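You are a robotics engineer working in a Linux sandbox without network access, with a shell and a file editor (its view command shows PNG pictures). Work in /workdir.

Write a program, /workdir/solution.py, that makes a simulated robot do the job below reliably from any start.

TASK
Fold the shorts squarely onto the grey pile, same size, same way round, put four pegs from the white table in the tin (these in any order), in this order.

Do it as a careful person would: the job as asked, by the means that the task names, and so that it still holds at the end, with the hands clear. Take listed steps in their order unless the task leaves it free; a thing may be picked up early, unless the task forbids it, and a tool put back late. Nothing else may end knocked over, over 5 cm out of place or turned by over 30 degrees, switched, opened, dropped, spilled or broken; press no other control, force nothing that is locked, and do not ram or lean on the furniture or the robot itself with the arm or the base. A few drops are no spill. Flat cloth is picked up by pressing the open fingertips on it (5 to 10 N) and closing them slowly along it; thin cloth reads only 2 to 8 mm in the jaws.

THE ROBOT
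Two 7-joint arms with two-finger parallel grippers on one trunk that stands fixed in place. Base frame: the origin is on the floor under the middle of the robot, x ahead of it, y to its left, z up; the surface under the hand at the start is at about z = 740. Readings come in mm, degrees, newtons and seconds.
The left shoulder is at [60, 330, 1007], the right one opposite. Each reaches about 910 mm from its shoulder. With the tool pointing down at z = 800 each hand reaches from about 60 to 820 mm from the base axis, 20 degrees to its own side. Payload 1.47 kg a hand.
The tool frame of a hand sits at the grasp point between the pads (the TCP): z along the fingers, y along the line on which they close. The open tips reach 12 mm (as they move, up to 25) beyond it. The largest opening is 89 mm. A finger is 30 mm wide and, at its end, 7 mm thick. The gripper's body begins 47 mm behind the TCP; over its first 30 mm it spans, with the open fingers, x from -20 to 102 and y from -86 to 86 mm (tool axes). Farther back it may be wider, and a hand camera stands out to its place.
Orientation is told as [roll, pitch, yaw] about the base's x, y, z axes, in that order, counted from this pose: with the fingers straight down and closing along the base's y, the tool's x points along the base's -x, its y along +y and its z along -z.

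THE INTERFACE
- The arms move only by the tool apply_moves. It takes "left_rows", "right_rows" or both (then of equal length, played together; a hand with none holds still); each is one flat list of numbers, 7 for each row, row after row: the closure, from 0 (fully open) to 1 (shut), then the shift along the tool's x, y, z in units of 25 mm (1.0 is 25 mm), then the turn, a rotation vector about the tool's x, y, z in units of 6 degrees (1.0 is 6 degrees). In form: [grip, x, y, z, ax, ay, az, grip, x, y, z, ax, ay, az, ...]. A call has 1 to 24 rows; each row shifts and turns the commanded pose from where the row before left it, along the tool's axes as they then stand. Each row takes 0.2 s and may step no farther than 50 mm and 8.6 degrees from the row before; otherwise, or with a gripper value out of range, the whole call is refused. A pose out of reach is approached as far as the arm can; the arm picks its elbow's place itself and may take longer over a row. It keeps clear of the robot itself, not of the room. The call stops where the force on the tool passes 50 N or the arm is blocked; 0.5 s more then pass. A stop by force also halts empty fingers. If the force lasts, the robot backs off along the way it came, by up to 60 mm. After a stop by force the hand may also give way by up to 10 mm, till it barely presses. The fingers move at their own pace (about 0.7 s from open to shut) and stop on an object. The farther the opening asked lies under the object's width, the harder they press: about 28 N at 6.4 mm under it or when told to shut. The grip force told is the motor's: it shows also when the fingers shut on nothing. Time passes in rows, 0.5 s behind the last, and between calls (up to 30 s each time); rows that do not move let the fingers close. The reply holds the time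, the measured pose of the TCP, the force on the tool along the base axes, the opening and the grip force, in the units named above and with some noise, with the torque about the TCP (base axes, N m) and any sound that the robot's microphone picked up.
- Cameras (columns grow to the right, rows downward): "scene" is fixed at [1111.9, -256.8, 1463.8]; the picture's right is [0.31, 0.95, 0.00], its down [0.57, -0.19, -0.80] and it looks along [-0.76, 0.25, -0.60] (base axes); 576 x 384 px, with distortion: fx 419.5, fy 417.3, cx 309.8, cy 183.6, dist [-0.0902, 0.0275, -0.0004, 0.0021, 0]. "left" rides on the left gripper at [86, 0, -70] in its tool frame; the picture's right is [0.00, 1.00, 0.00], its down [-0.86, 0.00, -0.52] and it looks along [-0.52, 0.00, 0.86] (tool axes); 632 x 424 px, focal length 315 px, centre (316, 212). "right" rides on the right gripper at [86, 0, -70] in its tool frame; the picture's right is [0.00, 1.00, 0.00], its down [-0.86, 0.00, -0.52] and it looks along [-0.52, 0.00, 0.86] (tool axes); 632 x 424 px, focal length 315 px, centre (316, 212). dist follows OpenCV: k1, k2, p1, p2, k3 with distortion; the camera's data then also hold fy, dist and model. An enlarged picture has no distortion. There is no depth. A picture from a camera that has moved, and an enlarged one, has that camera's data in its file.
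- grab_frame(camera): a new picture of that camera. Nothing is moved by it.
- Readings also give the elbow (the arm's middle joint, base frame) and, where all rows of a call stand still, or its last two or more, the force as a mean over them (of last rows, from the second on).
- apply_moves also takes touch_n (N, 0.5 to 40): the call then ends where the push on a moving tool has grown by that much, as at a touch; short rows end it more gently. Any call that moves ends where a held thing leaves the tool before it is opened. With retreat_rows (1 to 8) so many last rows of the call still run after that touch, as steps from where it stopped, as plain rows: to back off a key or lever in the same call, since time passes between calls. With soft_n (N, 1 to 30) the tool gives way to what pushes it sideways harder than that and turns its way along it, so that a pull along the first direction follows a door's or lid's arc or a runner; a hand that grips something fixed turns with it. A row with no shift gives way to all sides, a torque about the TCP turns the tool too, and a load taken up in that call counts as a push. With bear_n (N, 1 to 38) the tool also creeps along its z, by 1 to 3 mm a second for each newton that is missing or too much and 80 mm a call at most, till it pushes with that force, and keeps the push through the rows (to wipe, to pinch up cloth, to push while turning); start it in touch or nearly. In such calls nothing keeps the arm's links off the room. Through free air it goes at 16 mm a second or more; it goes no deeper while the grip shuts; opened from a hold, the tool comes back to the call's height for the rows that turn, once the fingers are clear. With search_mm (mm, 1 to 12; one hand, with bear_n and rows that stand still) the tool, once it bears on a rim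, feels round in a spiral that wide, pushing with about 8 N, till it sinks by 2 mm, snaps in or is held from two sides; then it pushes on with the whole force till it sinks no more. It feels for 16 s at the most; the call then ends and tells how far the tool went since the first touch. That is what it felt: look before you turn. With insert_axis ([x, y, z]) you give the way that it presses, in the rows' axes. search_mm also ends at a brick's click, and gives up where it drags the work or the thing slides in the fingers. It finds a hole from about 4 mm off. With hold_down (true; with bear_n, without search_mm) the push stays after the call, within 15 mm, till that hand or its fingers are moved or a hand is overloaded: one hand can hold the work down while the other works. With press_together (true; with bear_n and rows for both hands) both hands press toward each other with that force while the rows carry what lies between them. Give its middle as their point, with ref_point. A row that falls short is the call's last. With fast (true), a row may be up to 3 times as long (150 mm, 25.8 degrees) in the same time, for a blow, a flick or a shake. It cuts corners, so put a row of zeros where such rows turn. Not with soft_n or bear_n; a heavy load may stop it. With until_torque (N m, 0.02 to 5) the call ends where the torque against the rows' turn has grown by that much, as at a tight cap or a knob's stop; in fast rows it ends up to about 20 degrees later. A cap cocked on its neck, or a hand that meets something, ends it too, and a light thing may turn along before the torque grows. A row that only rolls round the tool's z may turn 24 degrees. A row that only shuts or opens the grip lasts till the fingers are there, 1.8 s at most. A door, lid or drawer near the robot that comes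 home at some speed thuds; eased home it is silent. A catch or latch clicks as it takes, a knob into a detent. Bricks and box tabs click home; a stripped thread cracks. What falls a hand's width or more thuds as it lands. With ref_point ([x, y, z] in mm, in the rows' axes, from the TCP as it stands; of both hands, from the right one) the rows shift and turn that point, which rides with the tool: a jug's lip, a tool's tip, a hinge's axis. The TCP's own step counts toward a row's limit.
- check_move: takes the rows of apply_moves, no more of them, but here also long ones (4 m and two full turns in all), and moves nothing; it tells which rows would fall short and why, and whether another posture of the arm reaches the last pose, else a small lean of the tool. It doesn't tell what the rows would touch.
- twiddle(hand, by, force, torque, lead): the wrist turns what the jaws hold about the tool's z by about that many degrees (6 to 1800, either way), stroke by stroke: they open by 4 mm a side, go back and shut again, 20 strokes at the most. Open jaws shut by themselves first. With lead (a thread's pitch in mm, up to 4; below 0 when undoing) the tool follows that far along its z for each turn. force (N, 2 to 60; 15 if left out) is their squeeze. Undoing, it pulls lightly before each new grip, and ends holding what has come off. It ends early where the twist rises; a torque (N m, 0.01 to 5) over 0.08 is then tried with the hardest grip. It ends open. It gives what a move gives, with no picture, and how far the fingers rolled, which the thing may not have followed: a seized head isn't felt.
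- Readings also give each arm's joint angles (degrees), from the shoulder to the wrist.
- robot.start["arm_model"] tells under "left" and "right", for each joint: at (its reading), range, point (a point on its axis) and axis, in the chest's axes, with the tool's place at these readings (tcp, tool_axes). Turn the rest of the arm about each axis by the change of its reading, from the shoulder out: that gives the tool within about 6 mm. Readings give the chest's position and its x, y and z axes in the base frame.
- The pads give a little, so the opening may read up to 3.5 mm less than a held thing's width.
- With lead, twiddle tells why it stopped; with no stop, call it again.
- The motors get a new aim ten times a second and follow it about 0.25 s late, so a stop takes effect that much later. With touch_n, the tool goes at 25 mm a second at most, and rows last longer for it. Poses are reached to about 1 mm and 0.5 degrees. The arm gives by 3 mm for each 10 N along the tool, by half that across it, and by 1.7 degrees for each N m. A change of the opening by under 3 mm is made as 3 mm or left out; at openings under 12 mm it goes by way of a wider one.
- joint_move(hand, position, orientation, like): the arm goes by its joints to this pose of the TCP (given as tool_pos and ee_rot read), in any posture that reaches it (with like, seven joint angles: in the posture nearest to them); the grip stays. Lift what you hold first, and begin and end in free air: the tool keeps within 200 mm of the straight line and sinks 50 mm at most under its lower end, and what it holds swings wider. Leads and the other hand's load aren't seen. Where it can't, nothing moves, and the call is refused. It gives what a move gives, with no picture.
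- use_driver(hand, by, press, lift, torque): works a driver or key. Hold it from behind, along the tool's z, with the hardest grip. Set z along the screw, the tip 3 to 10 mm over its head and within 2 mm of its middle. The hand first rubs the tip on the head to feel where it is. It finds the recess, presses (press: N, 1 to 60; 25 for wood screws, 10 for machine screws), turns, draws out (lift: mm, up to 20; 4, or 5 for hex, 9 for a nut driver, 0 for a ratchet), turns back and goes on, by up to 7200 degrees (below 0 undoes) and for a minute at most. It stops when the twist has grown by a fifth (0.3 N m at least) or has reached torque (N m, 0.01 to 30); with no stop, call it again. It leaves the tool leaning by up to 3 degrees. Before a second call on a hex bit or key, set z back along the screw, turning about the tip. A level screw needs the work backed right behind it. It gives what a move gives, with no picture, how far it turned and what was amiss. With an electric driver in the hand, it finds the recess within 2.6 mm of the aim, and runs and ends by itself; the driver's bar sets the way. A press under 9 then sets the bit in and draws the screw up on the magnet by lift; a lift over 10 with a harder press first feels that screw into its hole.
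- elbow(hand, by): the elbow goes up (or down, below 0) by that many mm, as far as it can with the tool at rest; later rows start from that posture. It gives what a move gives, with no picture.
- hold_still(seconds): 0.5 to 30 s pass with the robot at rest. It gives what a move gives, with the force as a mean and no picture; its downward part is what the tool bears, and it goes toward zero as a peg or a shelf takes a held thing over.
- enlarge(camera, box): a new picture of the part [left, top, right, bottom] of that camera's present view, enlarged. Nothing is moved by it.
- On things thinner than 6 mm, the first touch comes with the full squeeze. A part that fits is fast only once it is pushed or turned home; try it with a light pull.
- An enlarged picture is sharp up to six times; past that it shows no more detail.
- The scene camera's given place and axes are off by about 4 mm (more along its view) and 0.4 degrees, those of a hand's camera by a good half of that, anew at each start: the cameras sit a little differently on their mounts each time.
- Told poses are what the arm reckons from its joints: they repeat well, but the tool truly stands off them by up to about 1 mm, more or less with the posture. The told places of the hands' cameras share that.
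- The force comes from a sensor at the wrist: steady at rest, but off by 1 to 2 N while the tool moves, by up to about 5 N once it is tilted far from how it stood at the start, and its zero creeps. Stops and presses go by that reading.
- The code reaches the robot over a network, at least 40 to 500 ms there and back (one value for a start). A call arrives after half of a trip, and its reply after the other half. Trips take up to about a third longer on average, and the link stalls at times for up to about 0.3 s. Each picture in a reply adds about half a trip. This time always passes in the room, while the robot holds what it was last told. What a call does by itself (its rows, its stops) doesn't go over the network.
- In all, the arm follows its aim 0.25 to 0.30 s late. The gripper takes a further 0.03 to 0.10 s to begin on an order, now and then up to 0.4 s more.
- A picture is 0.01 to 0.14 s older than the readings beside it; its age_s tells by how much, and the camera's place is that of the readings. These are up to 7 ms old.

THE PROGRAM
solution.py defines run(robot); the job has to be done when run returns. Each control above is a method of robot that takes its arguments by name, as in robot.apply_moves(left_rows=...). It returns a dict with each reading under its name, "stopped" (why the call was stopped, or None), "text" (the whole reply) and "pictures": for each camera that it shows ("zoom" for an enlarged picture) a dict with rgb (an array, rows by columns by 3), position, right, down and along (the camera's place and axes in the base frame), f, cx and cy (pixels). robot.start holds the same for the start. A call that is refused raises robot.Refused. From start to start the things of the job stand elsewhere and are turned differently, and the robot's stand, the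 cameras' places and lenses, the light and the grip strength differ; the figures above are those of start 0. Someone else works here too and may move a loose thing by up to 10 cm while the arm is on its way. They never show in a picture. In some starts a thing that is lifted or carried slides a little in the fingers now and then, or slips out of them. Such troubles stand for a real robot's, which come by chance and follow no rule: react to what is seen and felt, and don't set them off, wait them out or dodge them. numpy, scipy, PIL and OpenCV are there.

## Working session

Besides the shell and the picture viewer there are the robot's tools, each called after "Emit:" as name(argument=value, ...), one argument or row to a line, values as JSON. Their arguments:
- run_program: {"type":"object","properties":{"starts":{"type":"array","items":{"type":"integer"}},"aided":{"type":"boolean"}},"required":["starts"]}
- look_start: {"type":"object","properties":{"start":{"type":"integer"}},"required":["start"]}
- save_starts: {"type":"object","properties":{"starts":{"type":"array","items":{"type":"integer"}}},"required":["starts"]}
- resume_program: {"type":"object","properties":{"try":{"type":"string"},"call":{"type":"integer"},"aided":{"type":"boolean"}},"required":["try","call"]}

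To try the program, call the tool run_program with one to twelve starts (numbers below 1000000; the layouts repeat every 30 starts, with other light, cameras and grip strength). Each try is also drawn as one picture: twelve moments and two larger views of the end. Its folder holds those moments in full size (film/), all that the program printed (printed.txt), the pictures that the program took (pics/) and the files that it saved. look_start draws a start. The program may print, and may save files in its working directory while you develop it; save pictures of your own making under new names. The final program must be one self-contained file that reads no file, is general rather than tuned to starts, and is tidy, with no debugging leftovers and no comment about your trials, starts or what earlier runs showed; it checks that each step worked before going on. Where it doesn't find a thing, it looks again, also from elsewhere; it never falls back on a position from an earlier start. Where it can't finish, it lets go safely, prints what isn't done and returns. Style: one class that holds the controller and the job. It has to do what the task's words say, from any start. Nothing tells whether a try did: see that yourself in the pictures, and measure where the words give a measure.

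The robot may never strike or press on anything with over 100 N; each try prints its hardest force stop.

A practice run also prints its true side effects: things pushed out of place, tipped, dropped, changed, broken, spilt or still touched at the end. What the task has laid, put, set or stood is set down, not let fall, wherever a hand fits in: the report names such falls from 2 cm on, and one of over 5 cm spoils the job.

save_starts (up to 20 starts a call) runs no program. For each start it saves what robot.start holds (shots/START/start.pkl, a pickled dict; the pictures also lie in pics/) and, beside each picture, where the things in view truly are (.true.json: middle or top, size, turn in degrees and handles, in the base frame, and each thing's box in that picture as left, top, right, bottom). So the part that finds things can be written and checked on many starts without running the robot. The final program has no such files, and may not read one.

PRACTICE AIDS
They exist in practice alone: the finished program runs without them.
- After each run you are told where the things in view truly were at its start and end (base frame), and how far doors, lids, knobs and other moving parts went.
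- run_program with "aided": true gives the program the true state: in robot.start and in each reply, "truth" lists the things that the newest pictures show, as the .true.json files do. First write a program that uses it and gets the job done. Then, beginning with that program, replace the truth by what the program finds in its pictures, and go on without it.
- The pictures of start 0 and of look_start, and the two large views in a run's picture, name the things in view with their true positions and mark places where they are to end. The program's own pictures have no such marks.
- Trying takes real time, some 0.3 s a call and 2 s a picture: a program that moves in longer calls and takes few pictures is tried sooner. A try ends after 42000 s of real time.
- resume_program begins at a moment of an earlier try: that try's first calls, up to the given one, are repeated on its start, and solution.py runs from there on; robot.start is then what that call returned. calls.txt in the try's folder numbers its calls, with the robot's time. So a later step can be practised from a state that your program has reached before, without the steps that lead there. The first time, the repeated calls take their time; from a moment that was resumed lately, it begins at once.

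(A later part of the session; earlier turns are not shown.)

Emit:
run_program(
  starts=[0,29,9,14,20,22,17,24,27,11,122,123],
  aided=true,
)

```text
start 0: the program ran to its end; ended at 274 s after 134 calls; force stops 0; side effects: none; picture: runs/015_start0/film.png
truly, at the start (base frame, mm): blue shorts middle [563.0, 20.0, 742.0], its own corners (two of the hem, then the upper outer ends) [[325.0, 338.0, 745.0], [325.0, -298.0, 745.0], [805.0, -179.0, 746.0], [804.0, 215.0, 750.0]], the middle of its top edge [805.0, 20.0, 742.0], 100% lying open; peg middle [298.0, -219.0, 748.0], turned -95.0 degrees; peg tin top [560.0, 377.0, 744.0], turned -90.0 degrees; peg middle [404.0, 362.0, 748.0], turned 18.0 degrees; peg middle [357.0, -441.0, 748.0], turned -148.0 degrees; peg middle [393.0, 434.0, 748.0], turned -116.0 degrees; tin middle [560.0, 377.0, 763.0], turned -90.0 degrees; folded grey shorts middle [631.0, -443.0, 764.0], turned -88.0 degrees; folded grey shorts middle [636.0, -437.0, 748.0], turned -91.0 degrees
truly, at the end (base frame, mm): blue shorts middle [629.0, -420.0, 781.0], its own corners (two of the hem, then the upper outer ends) [[682.0, -563.0, 774.0], [715.0, -577.0, 749.0], [778.0, -499.0, 769.0], [774.0, -457.0, 800.0]], the middle of its top edge [777.0, -299.0, 774.0], 31% lying open; peg middle [562.0, 386.0, 752.0], turned 180.0 degrees; peg tin top [562.0, 405.0, 744.0], turned -90.0 degrees; peg middle [561.0, 424.0, 752.0], turned 0.0 degrees; peg middle [541.0, 405.0, 768.0], turned 91.0 degrees; peg middle [580.0, 405.0, 768.0], turned -90.0 degrees; tin middle [562.0, 405.0, 762.0], turned -90.0 degrees; folded grey shorts middle [631.0, -443.0, 764.0], turned -88.0 degrees; folded grey shorts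 middle [636.0, -437.0, 748.0], turned -91.0 degrees
misfit [ -1. -13.  10.   4.]

start 29: the program ran to its end; ended at 155 s after 65 calls; force stops 0; side effects: none; picture: runs/015_start29/film.png
truly, at the start (base frame, mm): blue shorts middle [563.0, 70.0, 742.0], its own corners (two of the hem, then the upper outer ends) [[326.0, 388.0, 744.0], [325.0, -248.0, 745.0], [805.0, -129.0, 746.0], [804.0, 265.0, 750.0]], the middle of its top edge [805.0, 70.0, 742.0], 100% lying open; peg middle [373.0, -439.0, 748.0], turned -69.0 degrees; peg tin top [560.0, 427.0, 744.0], turned -90.0 degrees; peg middle [455.0, 430.0, 748.0], turned 82.0 degrees; peg middle [424.0, -278.0, 748.0], turned 162.0 degrees; peg middle [408.0, 423.0, 748.0], turned 89.0 degrees; tin middle [560.0, 427.0, 763.0], turned -90.0 degrees; folded grey shorts middle [634.0, -388.0, 764.0], turned -88.0 degrees; folded grey shorts middle [640.0, -382.0, 748.0], turned -90.0 degrees
truly, at the end (base frame, mm): blue shorts middle [544.0, -168.0, 753.0], its own corners (two of the hem, then the upper outer ends) [[373.0, -280.0, 762.0], [360.0, -308.0, 743.0], [768.0, -194.0, 742.0], [753.0, -216.0, 744.0]], the middle of its top edge [745.0, -210.0, 770.0], 30% lying open; peg middle [373.0, -439.0, 748.0], turned -69.0 degrees; peg tin top [557.0, 452.0, 744.0], turned -90.0 degrees; peg middle [455.0, 430.0, 748.0], turned 82.0 degrees; peg middle [430.0, -298.0, 748.0], turned -162.0 degrees; peg middle [409.0, 431.0, 748.0], turned 92.0 degrees; folded grey shorts middle [635.0, -396.0, 764.0], turned -85.0 degrees; folded grey shorts middle [640.0, -390.0, 748.0], turned -88.0 degrees
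Not done: the half-folded shorts could not be pinched up

start 9: the program ran to its end; ended at 260 s after 150 calls; force stops 0; side effects: none; picture: runs/015_start9/film.png
truly, at the start (base frame, mm): blue shorts middle [463.0, 20.0, 742.0], its own corners (two of the hem, then the upper outer ends) [[225.0, 338.0, 744.0], [225.0, -298.0, 745.0], [705.0, -179.0, 746.0], [704.0, 215.0, 750.0]], the middle of its top edge [705.0, 20.0, 742.0], 100% lying open; peg middle [307.0, 365.0, 748.0], turned 8.0 degrees; peg tin top [460.0, 377.0, 744.0], turned -90.0 degrees; peg middle [270.0, -313.0, 748.0], turned 3.0 degrees; peg middle [242.0, -418.0, 748.0], turned -178.0 degrees; peg middle [297.0, 442.0, 748.0], turned -34.0 degrees; tin middle [460.0, 377.0, 763.0], turned -90.0 degrees; folded grey shorts middle [479.0, -458.0, 764.0], turned -89.0 degrees; folded grey shorts middle [484.0, -452.0, 748.0], turned -92.0 degrees
truly, at the end (base frame, mm): blue shorts middle [468.0, -460.0, 782.0], its own corners (two of the hem, then the upper outer ends) [[524.0, -615.0, 773.0], [557.0, -617.0, 751.0], [620.0, -534.0, 769.0], [618.0, -507.0, 794.0]], the middle of its top edge [621.0, -335.0, 775.0], 32% lying open; peg middle [466.0, 423.0, 752.0], turned 180.0 degrees; peg tin top [467.0, 405.0, 744.0], turned -90.0 degrees; peg middle [465.0, 385.0, 752.0], turned 0.0 degrees; peg middle [450.0, 403.0, 768.0], turned 91.0 degrees; peg middle [487.0, 405.0, 768.0], turned 89.0 degrees; tin middle [467.0, 405.0, 762.0], turned -90.0 degrees; folded grey shorts middle [479.0, -458.0, 764.0], turned -89.0 degrees; folded grey shorts middle [484.0, -452.0, 748.0], turned -92.0 degrees
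truly, parts that move: kitchen scale tare button slides from 0 (shut) to 2 (open) mm: -0 at the start, -0 to -0 on the way, -0 at the end
misfit [ 1.  1. 10. -3.]

start 14: the program ran to its end; ended at 342 s after 207 calls; force stops 0; side effects: none; picture: runs/015_start14/film.png
truly, at the start (base frame, mm): blue shorts middle [463.0, 70.0, 742.0], its own corners (two of the hem, then the upper outer ends) [[225.0, 388.0, 745.0], [225.0, -248.0, 745.0], [705.0, -128.0, 746.0], [704.0, 265.0, 750.0]], the middle of its top edge [705.0, 70.0, 742.0], 100% lying open; peg middle [247.0, -280.0, 748.0], turned -13.0 degrees; peg tin top [460.0, 427.0, 744.0], turned -90.0 degrees; peg middle [211.0, 457.0, 748.0], turned 98.0 degrees; peg middle [239.0, -461.0, 748.0], turned 45.0 degrees; peg middle [293.0, 405.0, 748.0], turned -178.0 degrees; tin middle [460.0, 427.0, 763.0], turned -90.0 degrees
truly, at the end (base frame, mm): blue shorts middle [460.0, -392.0, 783.0], its own corners (two of the hem, then the upper outer ends) [[519.0, -543.0, 775.0], [550.0, -560.0, 774.0], [610.0, -452.0, 776.0], [598.0, -448.0, 795.0]], the middle of its top edge [604.0, -260.0, 789.0], 30% lying open; peg middle [425.0, 24.0, 748.0], turned -36.0 degrees; peg tin top [462.0, 455.0, 744.0], turned -90.0 degrees; peg middle [449.0, 42.0, 748.0], turned -12.0 degrees; peg middle [461.0, 475.0, 752.0], turned 0.0 degrees; peg middle [460.0, 438.0, 752.0], turned -179.0 degrees; tin middle [462.0, 455.0, 762.0], turned -90.0 degrees; folded grey shorts middle [477.0, -402.0, 764.0], turned -88.0 degrees; folded grey shorts middle [482.0, -395.0, 748.0], turned -91.0 degrees
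misfit [ 1. -4. -2.  2.]
Not done: only 2 of 4 pegs are in the tin

start 20: the program ran to its end; ended at 365 s after 260 calls; force stops 0; side effects: none; picture: runs/015_start20/film.png
truly, at the start (base frame, mm): blue shorts middle [463.0, 120.0, 742.0], its own corners (two of the hem, then the upper outer ends) [[225.0, 438.0, 745.0], [225.0, -198.0, 745.0], [705.0, -78.0, 746.0], [704.0, 315.0, 750.0]], the middle of its top edge [705.0, 120.0, 742.0], 100% lying open; peg middle [283.0, -221.0, 748.0], turned -6.0 degrees; peg tin top [460.0, 477.0, 744.0], turned -90.0 degrees; peg middle [230.0, -339.0, 748.0], turned 68.0 degrees; peg middle [296.0, 515.0, 748.0], turned 141.0 degrees; peg middle [200.0, 317.0, 748.0], turned 75.0 degrees; tin middle [460.0, 477.0, 763.0], turned -90.0 degrees; folded grey shorts middle [492.0, -350.0, 764.0], turned -87.0 degrees; folded grey shorts middle [497.0, -344.0, 748.0], turned -90.0 degrees
truly, at the end (base frame, mm): blue shorts middle [460.0, -338.0, 781.0], its own corners (two of the hem, then the upper outer ends) [[538.0, -507.0, 776.0], [574.0, -512.0, 750.0], [613.0, -377.0, 776.0], [593.0, -355.0, 798.0]], the middle of its top edge [571.0, -183.0, 778.0], 32% lying open; peg middle [460.0, 530.0, 752.0], turned 0.0 degrees; peg tin top [458.0, 508.0, 744.0], turned -90.0 degrees; peg middle [457.0, 492.0, 752.0], turned 180.0 degrees; peg middle [197.0, 318.0, 748.0], turned 77.0 degrees; peg middle [230.0, -339.0, 748.0], turned 68.0 degrees; tin middle [458.0, 508.0, 762.0], turned -90.0 degrees; folded grey shorts middle [492.0, -350.0, 764.0], turned -87.0 degrees; folded grey shorts middle [497.0, -344.0, 748.0], turned -90.0 degrees
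misfit [ 22.   3. -20.  15.]
Not done: only 2 of 4 pegs are in the tin

start 22: the program ran to its end; ended at 240 s after 134 calls; force stops 0; side effects: none; picture: runs/015_start22/film.png
truly, at the start (base frame, mm): blue shorts middle [563.0, 170.0, 742.0], its own corners (two of the hem, then the upper outer ends) [[325.0, 488.0, 745.0], [325.0, -147.0, 745.0], [805.0, -28.0, 746.0], [804.0, 365.0, 750.0]], the middle of its top edge [805.0, 170.0, 742.0], 100% lying open; peg middle [386.0, 533.0, 748.0], turned -57.0 degrees; peg tin top [560.0, 527.0, 744.0], turned -90.0 degrees; peg middle [350.0, -189.0, 748.0], turned -11.0 degrees; peg middle [325.0, 580.0, 748.0], turned 84.0 degrees; peg middle [392.0, -308.0, 748.0], turned 152.0 degrees
truly, at the end (base frame, mm): blue shorts middle [600.0, -267.0, 783.0], its own corners (two of the hem, then the upper outer ends) [[660.0, -410.0, 774.0], [711.0, -410.0, 767.0], [754.0, -328.0, 775.0], [737.0, -320.0, 794.0]], the middle of its top edge [739.0, -142.0, 799.0], 29% lying open; peg middle [563.0, 535.0, 752.0], turned -180.0 degrees; peg tin top [562.0, 553.0, 744.0], turned -90.0 degrees; peg middle [563.0, 573.0, 752.0], turned 0.0 degrees; peg middle [543.0, 555.0, 768.0], turned 90.0 degrees; peg middle [580.0, 555.0, 768.0], turned 90.0 degrees; tin middle [562.0, 553.0, 762.0], turned -90.0 degrees; folded grey shorts middle [618.0, -296.0, 764.0], turned -87.0 degrees; folded grey shorts middle [624.0, -289.0, 748.0], turned -90.0 degrees
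misfit [ 17. -35.  -5.   8.]

start 17: the program ran to its end; ended at 296 s after 176 calls; force stops 0; side effects: none; picture: runs/015_start17/film.png
truly, at the start (base frame, mm): blue shorts middle [563.0, -30.0, 742.0], its own corners (two of the hem, then the upper outer ends) [[325.0, 288.0, 744.0], [325.0, -348.0, 744.0], [805.0, -229.0, 745.0], [804.0, 166.0, 750.0]], the middle of its top edge [805.0, -30.0, 742.0], 100% lying open; peg middle [429.0, 335.0, 748.0], turned -72.0 degrees; peg tin top [549.0, 361.0, 744.0], turned -5.0 degrees; peg middle [346.0, 341.0, 748.0], turned -142.0 degrees; peg middle [344.0, -419.0, 748.0], turned -31.0 degrees; peg middle [354.0, -552.0, 748.0], turned 116.0 degrees; tin middle [549.0, 361.0, 762.0], turned -5.0 degrees
truly, at the end (base frame, mm): blue shorts middle [567.0, -477.0, 782.0], its own corners (two of the hem, then the upper outer ends) [[638.0, -615.0, 773.0], [662.0, -640.0, 776.0], [712.0, -556.0, 773.0], [706.0, -529.0, 798.0]], the middle of its top edge [715.0, -357.0, 777.0], 30% lying open; peg middle [568.0, 360.0, 768.0], turned -94.0 degrees; peg tin top [549.0, 361.0, 744.0], turned -5.0 degrees; peg middle [551.0, 379.0, 752.0], turned 175.0 degrees; peg middle [547.0, 342.0, 752.0], turned 175.0 degrees; peg middle [530.0, 363.0, 768.0], turned 85.0 degrees; tin middle [549.0, 361.0, 762.0], turned -5.0 degrees; folded grey shorts middle [574.0, -502.0, 764.0], turned -89.0 degrees; folded grey shorts middle [579.0, -496.0, 748.0], turned -92.0 degrees
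misfit [  5. -15.   0.   4.]

start 24: the program ran to its end; ended at 192 s after 102 calls; force stops 0; side effects: none; picture: runs/015_start24/film.png
truly, at the start (base frame, mm): blue shorts middle [463.0, 170.0, 742.0], its own corners (two of the hem, then the upper outer ends) [[225.0, 488.0, 744.0], [226.0, -148.0, 745.0], [705.0, -29.0, 745.0], [704.0, 366.0, 750.0]], the middle of its top edge [705.0, 170.0, 742.0], 100% lying open; peg middle [440.0, 560.0, 748.0], turned -97.0 degrees; peg tin top [563.0, 568.0, 744.0], turned -79.0 degrees; peg middle [258.0, -230.0, 748.0], turned -165.0 degrees; peg middle [363.0, 558.0, 748.0], turned -157.0 degrees; peg middle [207.0, -150.0, 748.0], turned -93.0 degrees; tin middle [563.0, 568.0, 762.0], turned -79.0 degrees
truly, at the end (base frame, mm): blue shorts middle [457.0, -283.0, 782.0], its own corners (two of the hem, then the upper outer ends) [[511.0, -430.0, 773.0], [552.0, -436.0, 762.0], [604.0, -348.0, 778.0], [598.0, -327.0, 797.0]], the middle of its top edge [597.0, -152.0, 780.0], 30% lying open; peg middle [560.0, 587.0, 752.0], turned 11.0 degrees; peg tin top [563.0, 568.0, 744.0], turned -79.0 degrees; peg middle [568.0, 551.0, 752.0], turned -169.0 degrees; peg middle [545.0, 566.0, 768.0], turned -79.0 degrees; peg middle [582.0, 573.0, 768.0], turned -79.0 degrees; tin middle [563.0, 568.0, 762.0], turned -79.0 degrees; folded grey shorts middle [468.0, -295.0, 764.0], turned -89.0 degrees; folded grey shorts middle [474.0, -289.0, 748.0], turned -92.0 degrees
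misfit [ 5. -9. -3. -1.]

start 27: the program ran to its end; ended at 101 s after 45 calls; force stops 0; side effects: none; picture: runs/015_start27/film.png
truly, at the start (base frame, mm): blue shorts middle [463.0, 170.0, 742.0], its own corners (two of the hem, then the upper outer ends) [[225.0, 488.0, 743.0], [226.0, -148.0, 744.0], [705.0, -29.0, 745.0], [704.0, 366.0, 749.0]], the middle of its top edge [705.0, 170.0, 742.0], 100% lying open; peg middle [248.0, -421.0, 748.0], turned -104.0 degrees; peg tin top [534.0, 558.0, 744.0], turned 92.0 degrees; peg middle [229.0, -214.0, 748.0], turned 75.0 degrees; peg middle [371.0, 526.0, 748.0], turned 158.0 degrees; peg middle [236.0, 530.0, 748.0], turned 41.0 degrees; tin middle [534.0, 558.0, 762.0], turned 92.0 degrees; folded grey shorts middle [466.0, -296.0, 765.0], turned -89.0 degrees; folded grey shorts middle [472.0, -289.0, 749.0], turned -91.0 degrees
truly, at the end (base frame, mm): blue shorts middle [431.0, -75.0, 754.0], its own corners (two of the hem, then the upper outer ends) [[295.0, -168.0, 767.0], [279.0, -211.0, 742.0], [646.0, -133.0, 742.0], [640.0, -125.0, 753.0]], the middle of its top edge [625.0, -113.0, 776.0], 26% lying open; peg tin top [534.0, 558.0, 744.0], turned 92.0 degrees; peg middle [231.0, -236.0, 748.0], turned 57.0 degrees; peg middle [371.0, 526.0, 748.0], turned 158.0 degrees; peg middle [236.0, 530.0, 748.0], turned 41.0 degrees; folded grey shorts middle [465.0, -299.0, 764.0], turned -88.0 degrees; folded grey shorts middle [471.0, -293.0, 748.0], turned -90.0 degrees
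truly, parts that move: kitchen scale tare button slides from 0 (shut) to 2 (open) mm: -0 at the start, -0 to -0 on the way, -0 at the end
Not done: the half-folded shorts could not be pinched up

start 11: the program ran to its end; ended at 272 s after 149 calls; force stops 0; side effects: none; picture: runs/015_start11/film.png
truly, at the start (base frame, mm): blue shorts middle [613.0, 70.0, 742.0], its own corners (two of the hem, then the upper outer ends) [[375.0, 388.0, 745.0], [375.0, -248.0, 745.0], [855.0, -129.0, 746.0], [854.0, 265.0, 750.0]], the middle of its top edge [855.0, 70.0, 742.0], 100% lying open; peg middle [349.0, 205.0, 748.0], turned 72.0 degrees; peg tin top [670.0, 465.0, 744.0], turned 11.0 degrees; peg middle [402.0, -366.0, 748.0], turned 154.0 degrees; peg middle [446.0, 436.0, 748.0], turned 28.0 degrees; peg middle [420.0, -285.0, 748.0], turned 26.0 degrees
truly, at the end (base frame, mm): blue shorts middle [669.0, -386.0, 781.0], its own corners (two of the hem, then the upper outer ends) [[731.0, -532.0, 774.0], [756.0, -559.0, 750.0], [818.0, -467.0, 769.0], [809.0, -419.0, 808.0]], the middle of its top edge [820.0, -267.0, 775.0], 32% lying open; peg middle [667.0, 483.0, 752.0], turned -168.0 degrees; peg tin top [670.0, 465.0, 744.0], turned 11.0 degrees; peg middle [674.0, 445.0, 752.0], turned 11.0 degrees; peg middle [654.0, 460.0, 768.0], turned 102.0 degrees; peg middle [692.0, 469.0, 768.0], turned 101.0 degrees; tin middle [670.0, 465.0, 762.0], turned 11.0 degrees; folded grey shorts middle [678.0, -402.0, 764.0], turned -89.0 degrees; folded grey shorts middle [683.0, -396.0, 748.0], turned -92.0 degrees
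truly, parts that move: kitchen scale tare button slides from 0 (shut) to 2 (open) mm: -0 at the start, -0 to -0 on the way, -0 at the end
misfit [-3.  5.  9. -2.]

start 122: the program ran to its end; ended at 103 s after 46 calls; force stops 0; side effects: none; picture: runs/015_start122/film.png
truly, at the start (base frame, mm): blue shorts middle [513.0, 70.0, 742.0], its own corners (two of the hem, then the upper outer ends) [[275.0, 388.0, 745.0], [275.0, -247.0, 746.0], [755.0, -129.0, 746.0], [754.0, 265.0, 750.0]], the middle of its top edge [755.0, 70.0, 742.0], 100% lying open; peg middle [294.0, 421.0, 748.0], turned 174.0 degrees; peg tin top [583.0, 462.0, 744.0], turned -173.0 degrees; peg middle [314.0, -371.0, 748.0], turned -177.0 degrees; peg middle [302.0, -287.0, 748.0], turned -1.0 degrees; peg middle [454.0, 421.0, 748.0], turned 144.0 degrees; tin middle [583.0, 462.0, 762.0], turned -173.0 degrees; folded grey shorts middle [516.0, -395.0, 765.0], turned -89.0 degrees; folded grey shorts middle [522.0, -389.0, 749.0], turned -91.0 degrees
truly, at the end (base frame, mm): blue shorts middle [480.0, -172.0, 753.0], its own corners (two of the hem, then the upper outer ends) [[327.0, -300.0, 777.0], [319.0, -317.0, 741.0], [706.0, -213.0, 742.0], [672.0, -235.0, 748.0]], the middle of its top edge [679.0, -206.0, 769.0], 31% lying open; peg middle [294.0, 421.0, 748.0], turned 174.0 degrees; peg tin top [583.0, 462.0, 744.0], turned -173.0 degrees; peg middle [314.0, -371.0, 748.0], turned -177.0 degrees; peg middle [323.0, -326.0, 748.0], turned 30.0 degrees; peg middle [454.0, 421.0, 748.0], turned 144.0 degrees; folded grey shorts middle [516.0, -401.0, 764.0], turned -87.0 degrees; folded grey shorts middle [521.0, -395.0, 748.0],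 turned -90.0 degrees
truly, parts that move: kitchen scale tare button slides from 0 (shut) to 2 (open) mm: -0 at the start, -0 to -0 on the way, -0 at the end
Not done: the half-folded shorts could not be pinched up

start 123: the program ran to its end; ended at 257 s after 116 calls; force stops 0; side effects: none; picture: runs/015_start123/film.png
truly, at the start (base frame, mm): blue shorts middle [513.0, 120.0, 742.0], its own corners (two of the hem, then the upper outer ends) [[275.0, 438.0, 745.0], [275.0, -197.0, 746.0], [755.0, -78.0, 746.0], [754.0, 315.0, 750.0]], the middle of its top edge [755.0, 120.0, 742.0], 100% lying open; peg middle [318.0, -242.0, 748.0], turned 10.0 degrees; peg tin top [678.0, 527.0, 744.0], turned 179.0 degrees; peg middle [273.0, -476.0, 748.0], turned 142.0 degrees; peg middle [398.0, 469.0, 748.0], turned -155.0 degrees; peg middle [280.0, 513.0, 748.0], turned -78.0 degrees; folded grey shorts middle [516.0, -345.0, 765.0], turned -89.0 degrees; folded grey shorts middle [522.0, -339.0, 749.0], turned -91.0 degrees
truly, at the end (base frame, mm): blue shorts middle [499.0, -342.0, 782.0], its own corners (two of the hem, then the upper outer ends) [[545.0, -488.0, 775.0], [599.0, -503.0, 768.0], [649.0, -399.0, 775.0], [651.0, -382.0, 791.0]], the middle of its top edge [644.0, -206.0, 777.0], 31% lying open; peg middle [679.0, 546.0, 752.0], turned 180.0 degrees; peg tin top [678.0, 527.0, 744.0], turned 179.0 degrees; peg middle [683.0, 508.0, 752.0], turned 0.0 degrees; peg middle [657.0, 526.0, 768.0], turned -90.0 degrees; peg middle [697.0, 527.0, 768.0], turned -90.0 degrees; tin middle [678.0, 527.0, 762.0], turned 179.0 degrees; folded grey shorts middle [516.0, -347.0, 764.0], turned -88.0 degrees; folded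 grey shorts middle [521.0, -340.0, 748.0], turned -91.0 degrees
truly, parts that move: kitchen scale tare button slides from 0 (shut) to 2 (open) mm: -0 at the start, -0 to -0 on the way, -0 at the end
misfit [ 5. -1. -1. -5.]
```

```bash
cd /workdir; python dev/show.py 015 'o:measure_for_pile_left#0' rel=1 box=-40,530,-380,60 h=400 asp=0.77 z=752 cols=6; cp tmp/a.png tmp/a1.png; python dev/show.py 015 'o:misfit' rel=1 box=70,500,-690,-260 h=330 asp=1 z=778 cols=4; cp tmp/a.png tmp/a2.png; for s in 29 27 122; do echo "== $s";  grep -v "T peg\|T folded\|T tin" runs/015_start$s/log.txt | sed -n '/peek pic left/,$p' | sed 's/q=\[[^]]*\]//g' | cut -c1-200 | head -30; done
```

```text
== 29
[34] fold_lengthwise>peek pic left
      T shorts [[375, -191, 763], [329, -252, 742], [805, -123, 745], [787, -107, 784]] [801.0, 67.0, 755.0] 785.0
[35] fold_lengthwise>peek pic right
      T shorts [[375, -191, 763], [329, -252, 742], [805, -123, 745], [787, -107, 784]] [801.0, 67.0, 755.0] 786.0
[36] fold_lengthwise t=82.5  | l [693,-139,809] f=[0,0,0] gap=24.4  | r [336,-238,808] f=[0,0,0] gap=24.0 
[37] smooth t=85.6  | l [690,246,904] f=[0,1,0] gap=24.4  | r [412,-53,807] f=[0,0,0] gap=0.0 
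[38] smooth>peek pic scene
      T shorts [[346, -205, 763], [329, -255, 742], [805, -127, 743], [795, -130, 757]] [800.0, 62.0, 757.0] 781.0
[39] smooth t=91.9  | r [540,-59,752] f=[0,1,0] gap=0.0 
[40] smooth t=97.4  | r [671,-157,787] f=[0,0,0] gap=0.0 
[41] fold_onto_pile>measure_for_pile JM t=100.0  | r [600,-360,1073] f=[0,0,0] gap=0.0 
[42] fold_onto_pile>measure_for_pile JM t=102.1  | l [571,-39,1073] f=[0,0,0] gap=24.4 
[43] fold_onto_pile>measure_for_pile t=104.0  | l [571,-39,1073] f=[0,0,-1] gap=88.8  | r [600,-359,1073] f=[0,0,0] gap=88.8 
[44] fold_onto_pile>measure_for_pile pic left
      T shorts [[334, -253, 758], [326, -282, 742], [774, -179, 742], [768, -195, 744]] [763.0, -180.0, 771.0] 792.0
[45] fold_onto_pile>measure_for_pile pic right
      T shorts [[334, -253, 758], [326, -282, 742], [774, -179, 742], [768, -195, 744]] [763.0, -180.0, 771.0] 792.0
   = find_pile {'centre': [622.0, -390.4], 'yaw': 2.5, 'size': [272.0, 310.0], 'score': 0.4}
   = measure_for_pile {'centre': [544.5, -185.2], 'yaw': -6.7, 'size': [457.2, 236.7]}
[46] fold_onto_pile>take_crease>pinch t=108.8  | l [522,-18,782] f=[0,0,0] gap=79.2  | r [499,-216,782] f=[0,0,0] gap=77.6 
[47] fold_onto_pile>take_crease>pinch t=110.9  | l [522,-18,749] f=[0,0,-1] gap=79.2  | r [500,-215,751] f=[0,2,3] gap=78.4 
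[48] fold_onto_pile>take_crease>pinch t=112.6  | l [522,-19,734] f=[0,0,0] gap=79.2  | r [502,-216,747] f=[1,0,5] gap=78.8 
[49] fold_onto_pile>take_crease>pinch t=116.3 stopped in row 7 (left hand): the held thing left the tool; the commanded pose is now the  | l [522,-19,740] f=[0,0,0] gap=21.6  | r [503,-214,756] f=[-1,
[50] fold_onto_pile>take_crease>pinch t=119.2  | l [521,-21,740] f=[-3,0,9] gap=0.0  | r [506,-215,754] f=[2,1,8] gap=7.6 
[51] fold_onto_pile>take_crease t=122.2  | l [521,-20,739] f=[0,-1,0] gap=77.6  | r [507,-215,756] f=[0,0,0] gap=77.6 
[52] fold_onto_pile>take_crease>pinch t=123.4  | l [523,-17,776] f=[0,0,0] gap=77.6  | r [495,-217,773] f=[0,0,0] gap=77.6 
[53] fold_onto_pile>take_crease>pinch t=124.7  | l [523,-18,750] f=[0,0,0] gap=77.6  | r [499,-216,751] f=[-1,0,2] gap=77.6 
[54] fold_onto_pile>take_crease>pinch t=126.4  | l [523,-18,732] f=[0,0,2] gap=77.6  | r [502,-215,746] f=[2,2,6] gap=78.8 
[55] fold_onto_pile>take_crease>pinch t=129.9 stopped in row 5 (left hand): the held thing left the tool; the commanded pose is now the  | l [522,-19,740] f=[0,0,0] gap=37.6  | r [504,-213,748] f=[-1,
[56] fold_onto_pile>take_crease>pinch t=132.3 stopped in row 4 (left hand): the held thing left the tool; the commanded pose is now the  | l [523,-20,740] f=[0,0,0] gap=22.0  | r [507,-213,750] f=[-1,
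== 27
[14] fold_lengthwise>peek pic left
      T shorts [[248, -117, 744], [236, -172, 742], [702, -51, 745], [687, -29, 766]] [703.0, 147.0, 747.0] 772.0
[15] fold_lengthwise>peek pic right
      T shorts [[248, -118, 744], [236, -172, 742], [702, -51, 745], [687, -29, 766]] [703.0, 147.0, 747.0] 772.0
[16] fold_lengthwise t=36.2  | l [607,-51,811] f=[0,0,0] gap=23.5  | r [220,-148,806] f=[0,0,0] gap=24.1 
[17] smooth t=39.9  | l [598,339,907] f=[0,0,0] gap=23.5  | r [304,41,807] f=[0,0,0] gap=0.0 
[18] smooth>peek pic scene
      T shorts [[244, -129, 760], [235, -184, 742], [692, -61, 745], [685, -38, 759]] [689.0, 138.0, 745.0] 772.0
[19] smooth t=45.6  | r [435,36,750] f=[0,0,0] gap=0.0 
[20] smooth t=50.9  | r [565,-66,785] f=[0,0,0] gap=0.0 
[21] fold_onto_pile>measure_for_pile JM t=54.4  | r [493,-266,1072] f=[0,0,0] gap=0.0 
[22] fold_onto_pile>measure_for_pile JM t=56.6  | l [465,54,1073] f=[1,0,0] gap=23.5 
[23] fold_onto_pile>measure_for_pile t=58.1  | l [465,54,1073] f=[0,0,0] gap=88.7  | r [493,-266,1072] f=[0,0,0] gap=88.4 
[24] fold_onto_pile>measure_for_pile pic left
      T shorts [[244, -175, 763], [251, -210, 741], [651, -134, 742], [646, -126, 754]] [646.0, -93.0, 774.0] 796.0
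[25] fold_onto_pile>measure_for_pile pic right
      T shorts [[244, -175, 763], [251, -210, 741], [651, -134, 742], [646, -126, 754]] [646.0, -93.0, 774.0] 796.0
   = find_pile {'centre': [467.1, -296.2], 'yaw': 1.6, 'size': [272.0, 310.0], 'score': 0.4}
   = measure_for_pile {'centre': [430.0, -92.0], 'yaw': 2.6, 'size': [456.7, 206.2]}
[26] fold_onto_pile>take_crease>pinch t=61.3  | l [380,89,781] f=[0,0,0] gap=79.2  | r [388,-112,782] f=[0,0,0] gap=78.0 
[27] fold_onto_pile>take_crease>pinch t=62.4  | l [380,89,750] f=[0,0,0] gap=79.2  | r [389,-112,751] f=[-1,1,3] gap=78.3 
[28] fold_onto_pile>take_crease>pinch t=63.9  | l [380,89,735] f=[0,0,0] gap=79.2  | r [390,-110,748] f=[-2,2,8] gap=79.2 
[29] fold_onto_pile>take_crease>pinch t=69.0  | l [380,88,739] f=[-2,1,9] gap=0.0  | r [389,-109,753] f=[-4,2,9] gap=17.7 
[30] fold_onto_pile>take_crease t=71.4  | l [379,89,739] f=[0,0,0] gap=77.7  | r [389,-108,755] f=[0,0,0] gap=77.7 
[31] fold_onto_pile>take_crease>pinch t=72.3  | l [380,89,778] f=[0,0,0] gap=77.7  | r [389,-116,775] f=[0,0,0] gap=77.7 
[32] fold_onto_pile>take_crease>pinch t=73.4  | l [381,88,750] f=[0,0,0] gap=77.7  | r [390,-110,750] f=[0,0,1] gap=77.7 
[33] fold_onto_pile>take_crease>pinch t=74.8  | l [380,89,732] f=[0,0,0] gap=77.7  | r [390,-110,745] f=[-2,0,8] gap=79.2 
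[34] fold_onto_pile>take_crease>pinch t=77.9 stopped in row 7 (left hand): the held thing left the tool; the commanded pose is now the  | l [381,88,740] f=[-1,0,2] gap=23.5  | r [393,-107,753] f=[-2,-
[35] fold_onto_pile>take_crease>pinch t=80.5  | l [381,88,739] f=[-3,2,12] gap=0.0  | r [393,-107,753] f=[0,2,11] gap=13.9 
[36] fold_onto_pile>take_crease t=83.4  | l [380,88,739] f=[0,0,0] gap=78.0  | r [394,-106,756] f=[0,0,0] gap=77.7 
== 122
[14] fold_lengthwise>peek pic left
      T shorts [[306, -228, 748], [285, -265, 742], [753, -127, 745], [737, -99, 773]] [742.0, 72.0, 743.0] 773.0
[15] fold_lengthwise>peek pic right
      T shorts [[306, -228, 748], [285, -265, 742], [753, -127, 745], [737, -99, 773]] [742.0, 72.0, 743.0] 773.0
[16] fold_lengthwise t=39.7  | l [643,-153,811] f=[0,0,0] gap=24.5  | r [269,-242,805] f=[-1,-2,0] gap=24.0 
[17] smooth t=43.0  | l [634,240,905] f=[0,0,0] gap=24.5  | r [353,-59,807] f=[0,1,0] gap=0.0 
[18] smooth>peek pic scene
      T shorts [[278, -251, 760], [283, -278, 742], [742, -149, 745], [732, -127, 766]] [736.0, 50.0, 744.0] 770.0
[19] smooth t=48.6  | r [482,-66,752] f=[0,1,0] gap=0.0 
[20] smooth t=53.7  | r [612,-167,788] f=[0,1,0] gap=0.0 
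[21] fold_onto_pile>measure_for_pile JM t=56.5  | r [539,-366,1072] f=[0,-1,0] gap=0.0 
[22] fold_onto_pile>measure_for_pile JM t=58.4  | l [512,-46,1073] f=[0,0,0] gap=24.5 
[23] fold_onto_pile>measure_for_pile t=59.8  | l [512,-46,1072] f=[0,0,0] gap=88.8  | r [539,-366,1072] f=[0,-1,0] gap=88.8 
[24] fold_onto_pile>measure_for_pile pic left
      T shorts [[300, -320, 754], [303, -314, 741], [707, -211, 742], [690, -226, 747]] [692.0, -199.0, 770.0] 796.0
[25] fold_onto_pile>measure_for_pile pic right
      T shorts [[300, -320, 754], [303, -314, 741], [707, -211, 742], [690, -226, 747]] [692.0, -199.0, 770.0] 796.0
   = find_pile {'centre': [512.1, -397.5], 'yaw': 2.4, 'size': [272.0, 310.0], 'score': 0.4}
   = measure_for_pile {'centre': [470.6, -207.7], 'yaw': -3.5, 'size': [483.9, 237.2]}
[26] fold_onto_pile>take_crease>pinch t=62.9  | l [455,-16,781] f=[0,0,0] gap=78.0  | r [443,-215,781] f=[0,0,0] gap=79.7 
[27] fold_onto_pile>take_crease>pinch t=64.4  | l [454,-16,750] f=[0,0,0] gap=78.0  | r [442,-216,751] f=[0,0,2] gap=78.0 
[28] fold_onto_pile>take_crease>pinch t=65.8  | l [454,-16,735] f=[0,0,0] gap=78.0  | r [443,-216,746] f=[-1,1,6] gap=78.5 
[29] fold_onto_pile>take_crease>pinch t=70.7  | l [455,-18,740] f=[-1,0,8] gap=0.0  | r [444,-214,749] f=[-1,2,9] gap=7.2 
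[30] fold_onto_pile>take_crease t=73.4  | l [455,-18,739] f=[0,0,0] gap=77.5  | r [443,-213,751] f=[0,0,0] gap=77.5 
[31] fold_onto_pile>take_crease>pinch t=74.2  | l [454,-15,776] f=[0,0,0] gap=77.5  | r [441,-219,775] f=[0,0,0] gap=77.5 
[32] fold_onto_pile>take_crease>pinch t=75.3  | l [453,-17,750] f=[0,0,0] gap=77.5  | r [442,-216,750] f=[0,0,1] gap=78.0 
[33] fold_onto_pile>take_crease>pinch t=76.7  | l [454,-17,732] f=[0,0,0] gap=77.5  | r [443,-215,741] f=[-1,0,6] gap=78.7 
[34] fold_onto_pile>take_crease>pinch t=79.5 stopped in row 6 (left hand): the held thing left the tool; the commanded pose is now the  | l [454,-19,740] f=[0,0,0] gap=31.7  | r [446,-214,749] f=[-1,0
[35] fold_onto_pile>take_crease>pinch t=81.4 stopped in row 4 (left hand): the held thing left the tool; the commanded pose is now the  | l [454,-19,741] f=[0,0,0] gap=13.7  | r [447,-214,750] f=[-2,0
[36] fold_onto_pile>take_crease>pinch t=82.9 stopped in row 3 (left hand): the held thing left the tool; the commanded pose is now the  | l [454,-20,740] f=[0,0,0] gap=7.7  | r [447,-213,751] f=[-2,1,
```

View /workdir/tmp/a1.png

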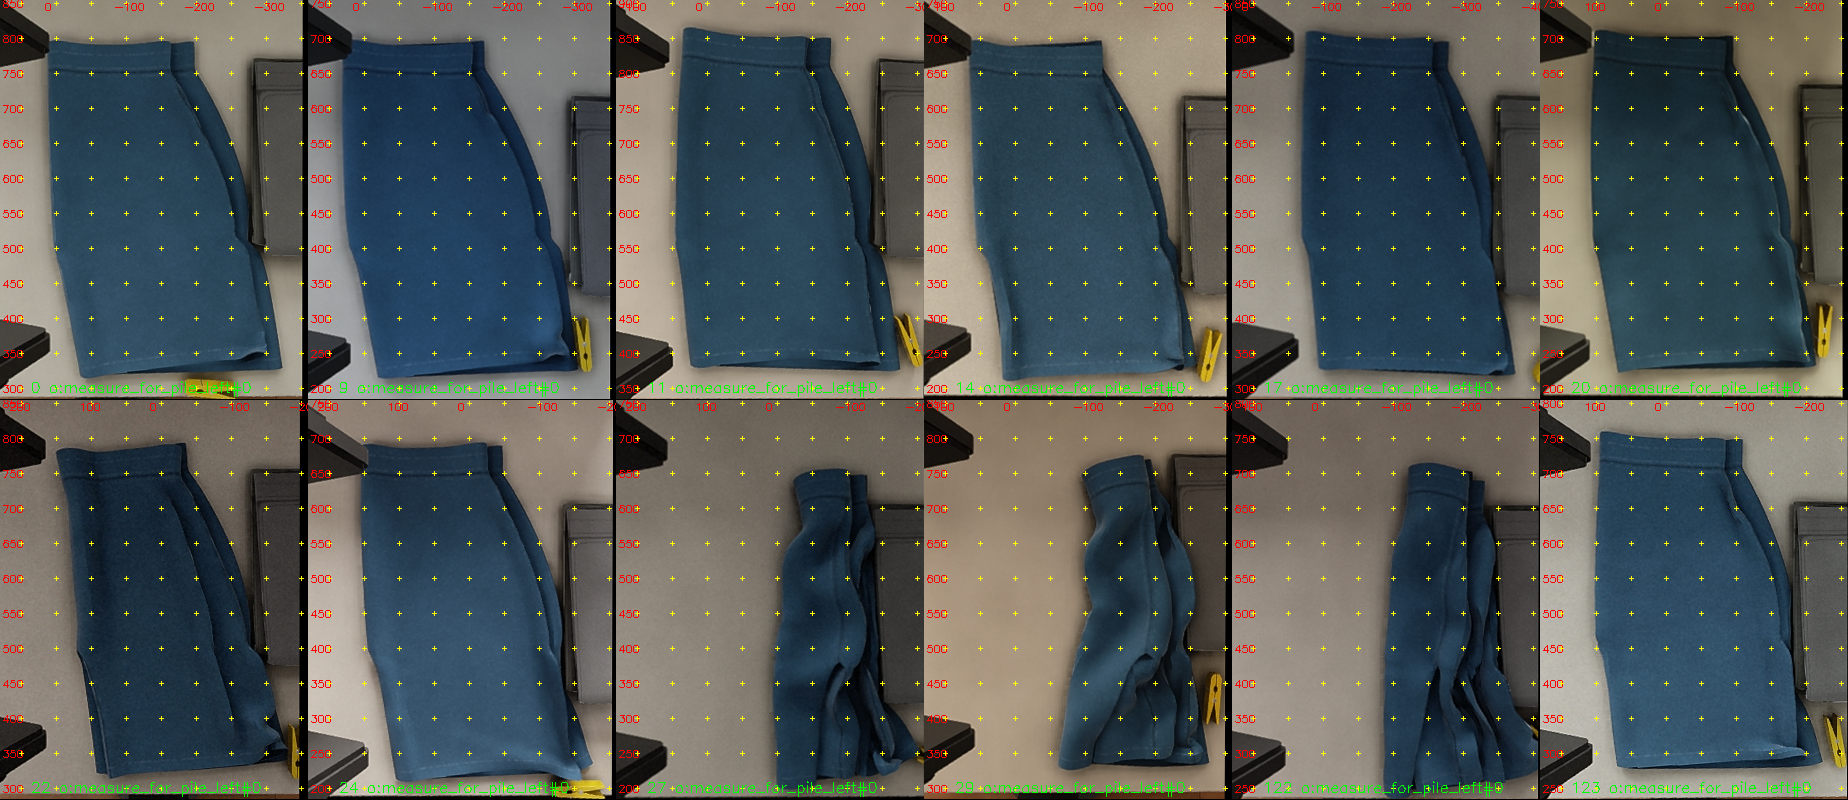

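View /workdir/tmp/a2.png

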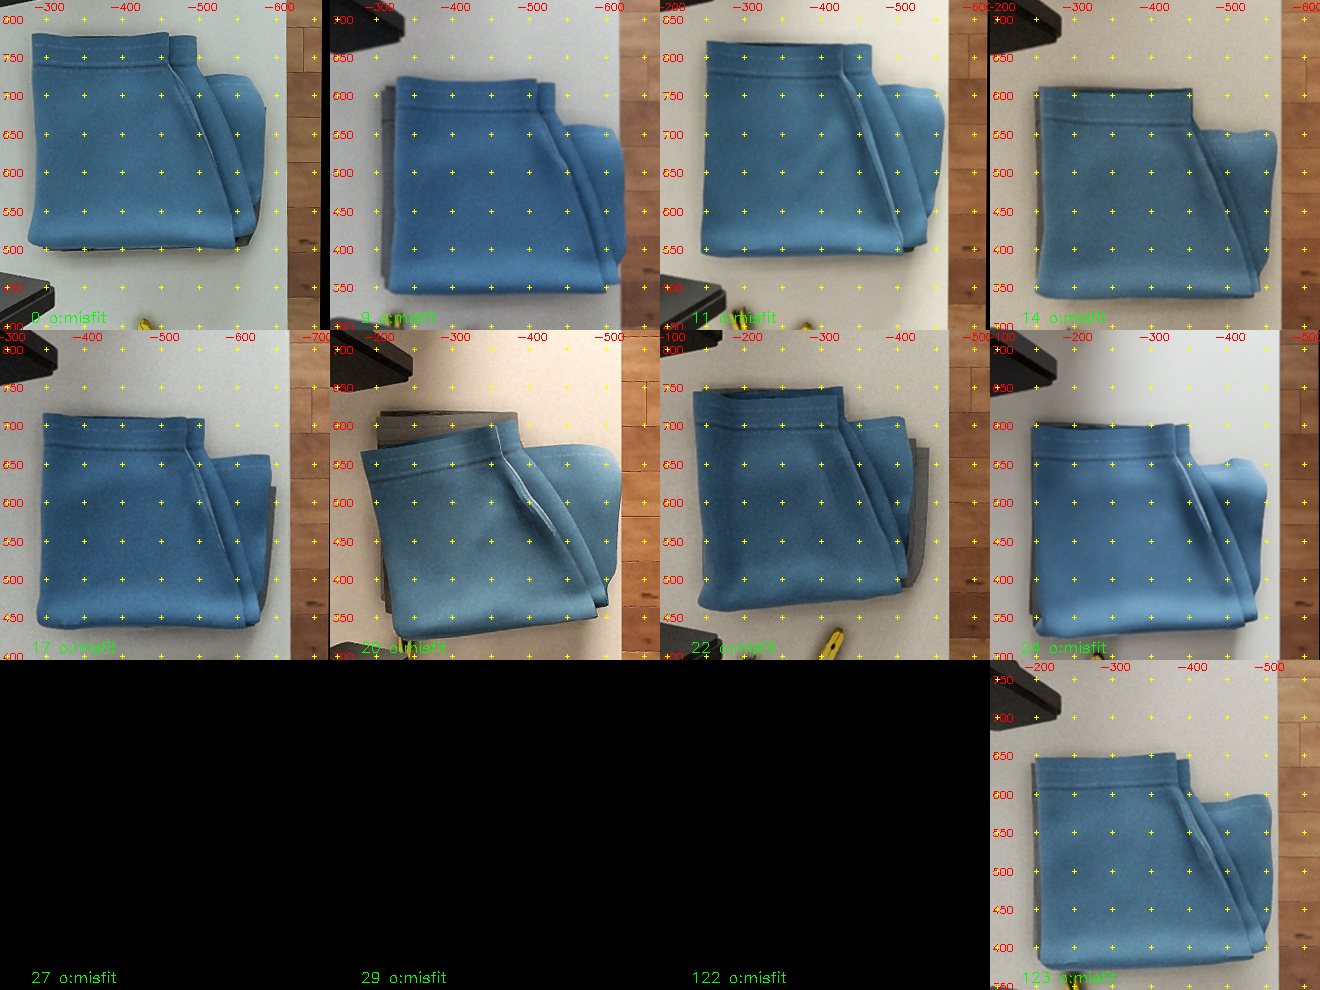

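```bash
cd /workdir; python dev/show.py 015 'o:peek_scene' rel=1 box=-40,530,-380,60 h=400 asp=0.77 z=752 cols=6; for s in 0 29 9 14 20 22 17 24 27 11 122 123; do echo "== $(head -1 runs/015_start$s/log.txt)"; (grep -A1 "survey pic left" runs/015_start$s/log.txt | grep "T shorts" | tail -1; grep -A1 "peek pic left\|peek pic scene\|measure_for_pile pic left" runs/015_start$s/log.txt | grep "T shorts") | cut -c15-; grep "smooth t" runs/015_start$s/log.txt | sed -n 2p | sed 's/q=\[[^]]*\]//g';  done
```

```text
== start 0 {'pin': 'axis'}
 [[337, 346, 743], [328, -294, 744], [804, -171, 745], [798, 224, 749]] [803.0, 28.0, 742.0] 756.0
 [[376, -275, 757], [331, -319, 742], [804, -183, 745], [790, -143, 772]] [798.0, 16.0, 742.0] 772.0
 [[354, -296, 760], [325, -327, 743], [800, -198, 745], [791, -160, 762]] [794.0, 1.0, 742.0] 764.0
 [[354, -297, 760], [325, -327, 743], [800, -198, 745], [792, -162, 761]] [794.0, 1.0, 742.0] 764.0
[37] smooth t=86.9  | r [546,-107,753] f=[0,0,0] gap=0.0 
== start 29 {}
 [[339, 399, 742], [328, -245, 744], [803, -121, 745], [800, 273, 749]] [802.0, 78.0, 742.0] 756.0
 [[375, -191, 763], [329, -252, 742], [805, -123, 745], [787, -107, 784]] [801.0, 67.0, 755.0] 785.0
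 [[346, -205, 763], [329, -255, 742], [805, -127, 743], [795, -130, 757]] [800.0, 62.0, 757.0] 781.0
 [[334, -253, 758], [326, -282, 742], [774, -179, 742], [768, -195, 744]] [763.0, -180.0, 771.0] 792.0
[39] smooth t=91.9  | r [540,-59,752] f=[0,1,0] gap=0.0 
== start 9 {'d': 35}
 [[237, 348, 742], [229, -295, 744], [704, -170, 745], [698, 225, 749]] [702.0, 29.0, 742.0] 756.0
 [[274, -275, 760], [231, -306, 743], [706, -172, 745], [688, -146, 772]] [699.0, 27.0, 743.0] 772.0
 [[255, -289, 762], [230, -310, 743], [705, -172, 745], [690, -151, 764]] [696.0, 26.0, 745.0] 765.0
 [[251, -292, 758], [230, -310, 743], [705, -172, 744], [692, -154, 762]] [696.0, 26.0, 746.0] 766.0
[37] smooth t=80.5  | r [445,-110,752] f=[0,0,0] gap=0.0 
== start 14 {'pin': 'axis', 'd': 15}
 [[238, 398, 742], [228, -245, 744], [703, -121, 745], [699, 273, 749]] [702.0, 78.0, 742.0] 756.0
 [[269, -223, 753], [233, -264, 742], [704, -123, 745], [685, -113, 774]] [694.0, 69.0, 755.0] 774.0
 [[255, -224, 759], [231, -265, 742], [702, -125, 744], [685, -123, 762]] [691.0, 67.0, 755.0] 776.0
 [[239, -242, 759], [231, -265, 742], [702, -125, 744], [685, -124, 761]] [691.0, 65.0, 758.0] 771.0
[38] smooth t=84.2  | r [443,-60,753] f=[0,0,0] gap=0.0 
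== start 20 {}
 [[238, 447, 742], [228, -195, 744], [703, -73, 745], [700, 322, 750]] [702.0, 126.0, 742.0] 757.0
 [[269, -176, 747], [231, -212, 742], [702, -94, 745], [683, -81, 766]] [705.0, 102.0, 749.0] 777.0
 [[248, -198, 760], [229, -216, 742], [703, -93, 744], [686, -80, 758]] [701.0, 104.0, 748.0] 769.0
 [[241, -202, 750], [229, -216, 742], [703, -93, 744], [688, -81, 757]] [701.0, 104.0, 749.0] 769.0
[38] smooth t=77.5  | r [441,-11,752] f=[0,0,-1] gap=0.0 
== start 22 {'pin': 'axis', 'd': 35}
 [[338, 496, 742], [328, -141, 744], [803, -21, 745], [799, 374, 749]] [803.0, 178.0, 742.0] 756.0
 [[384, -115, 758], [337, -184, 741], [801, -34, 745], [785, 15, 774]] [782.0, 164.0, 742.0] 774.0
 [[373, -137, 768], [336, -186, 742], [800, -36, 745], [785, -7, 767]] [781.0, 162.0, 743.0] 771.0
 [[358, -181, 762], [336, -187, 742], [799, -37, 744], [786, -28, 751]] [772.0, 144.0, 770.0] 780.0
[37] smooth t=79.9  | r [545,43,753] f=[0,0,0] gap=0.0 
== start 17 {'d': 15}
 [[325, 288, 744], [325, -348, 744], [805, -229, 745], [804, 166, 750]] [805.0, -30.0, 742.0] 757.0
 [[354, -325, 751], [328, -361, 743], [803, -239, 745], [790, -206, 778]] [800.0, -40.0, 744.0] 778.0
 [[331, -350, 758], [319, -373, 743], [799, -275, 744], [795, -249, 760]] [805.0, -76.0, 744.0] 765.0
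 [[331, -350, 758], [319, -373, 743], [799, -275, 744], [795, -249, 760]] [805.0, -76.0, 744.0] 765.0
[19] smooth t=46.7  | r [535,-162,753] f=[0,0,0] gap=0.0 
== start 24 {}
 [[225, 488, 744], [226, -148, 745], [705, -29, 745], [704, 366, 750]] [705.0, 170.0, 742.0] 757.0
 [[253, -131, 754], [231, -166, 742], [702, -35, 745], [692, -1, 770]] [696.0, 164.0, 742.0] 782.0
 [[233, -146, 775], [231, -179, 743], [693, -47, 745], [688, -23, 761]] [686.0, 152.0, 744.0] 778.0
 [[220, -154, 766], [231, -179, 743], [693, -47, 745], [688, -23, 761]] [686.0, 152.0, 745.0] 773.0
[19] smooth t=47.2  | r [434,37,752] f=[-1,0,0] gap=0.0 
== start 27 {'d': 35}
 [[225, 488, 743], [226, -148, 744], [705, -29, 745], [704, 366, 749]] [705.0, 170.0, 742.0] 756.0
 [[248, -117, 744], [236, -172, 742], [702, -51, 745], [687, -29, 766]] [703.0, 147.0, 747.0] 772.0
 [[244, -129, 760], [235, -184, 742], [692, -61, 745], [685, -38, 759]] [689.0, 138.0, 745.0] 772.0
 [[244, -175, 763], [251, -210, 741], [651, -134, 742], [646, -126, 754]] [646.0, -93.0, 774.0] 796.0
[19] smooth t=45.6  | r [435,36,750] f=[0,0,0] gap=0.0 
== start 11 {}
 [[375, 388, 745], [375, -248, 745], [855, -129, 746], [854, 265, 750]] [855.0, 70.0, 742.0] 757.0
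 [[408, -227, 756], [378, -269, 742], [854, -148, 745], [835, -111, 780]] [854.0, 51.0, 742.0] 780.0
 [[392, -246, 756], [376, -279, 742], [856, -178, 745], [846, -139, 768]] [862.0, 21.0, 742.0] 768.0
 [[391, -246, 757], [376, -279, 742], [856, -178, 745], [846, -139, 767]] [862.0, 21.0, 742.0] 767.0
[19] smooth t=51.7  | r [588,-65,752] f=[0,0,0] gap=0.0 
== start 122 {}
 [[275, 388, 745], [275, -247, 746], [755, -129, 746], [754, 265, 750]] [755.0, 70.0, 742.0] 757.0
 [[306, -228, 748], [285, -265, 742], [753, -127, 745], [737, -99, 773]] [742.0, 72.0, 743.0] 773.0
 [[278, -251, 760], [283, -278, 742], [742, -149, 745], [732, -127, 766]] [736.0, 50.0, 744.0] 770.0
 [[300, -320, 754], [303, -314, 741], [707, -211, 742], [690, -226, 747]] [692.0, -199.0, 770.0] 796.0
[19] smooth t=48.6  | r [482,-66,752] f=[0,1,0] gap=0.0 
== start 123 {'d': 35}
 [[275, 438, 745], [275, -197, 746], [755, -78, 746], [754, 315, 750]] [755.0, 120.0, 742.0] 758.0
 [[317, -168, 750], [285, -224, 742], [753, -112, 745], [742, -82, 766]] [758.0, 85.0, 743.0] 776.0
 [[300, -197, 761], [284, -226, 742], [753, -112, 745], [745, -86, 757]] [757.0, 85.0, 744.0] 770.0
 [[300, -197, 761], [284, -226, 742], [753, -112, 744], [745, -86, 757]] [757.0, 85.0, 744.0] 770.0
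[19] smooth t=57.4  | r [486,-14,753] f=[1,0,0] gap=0.0 
```

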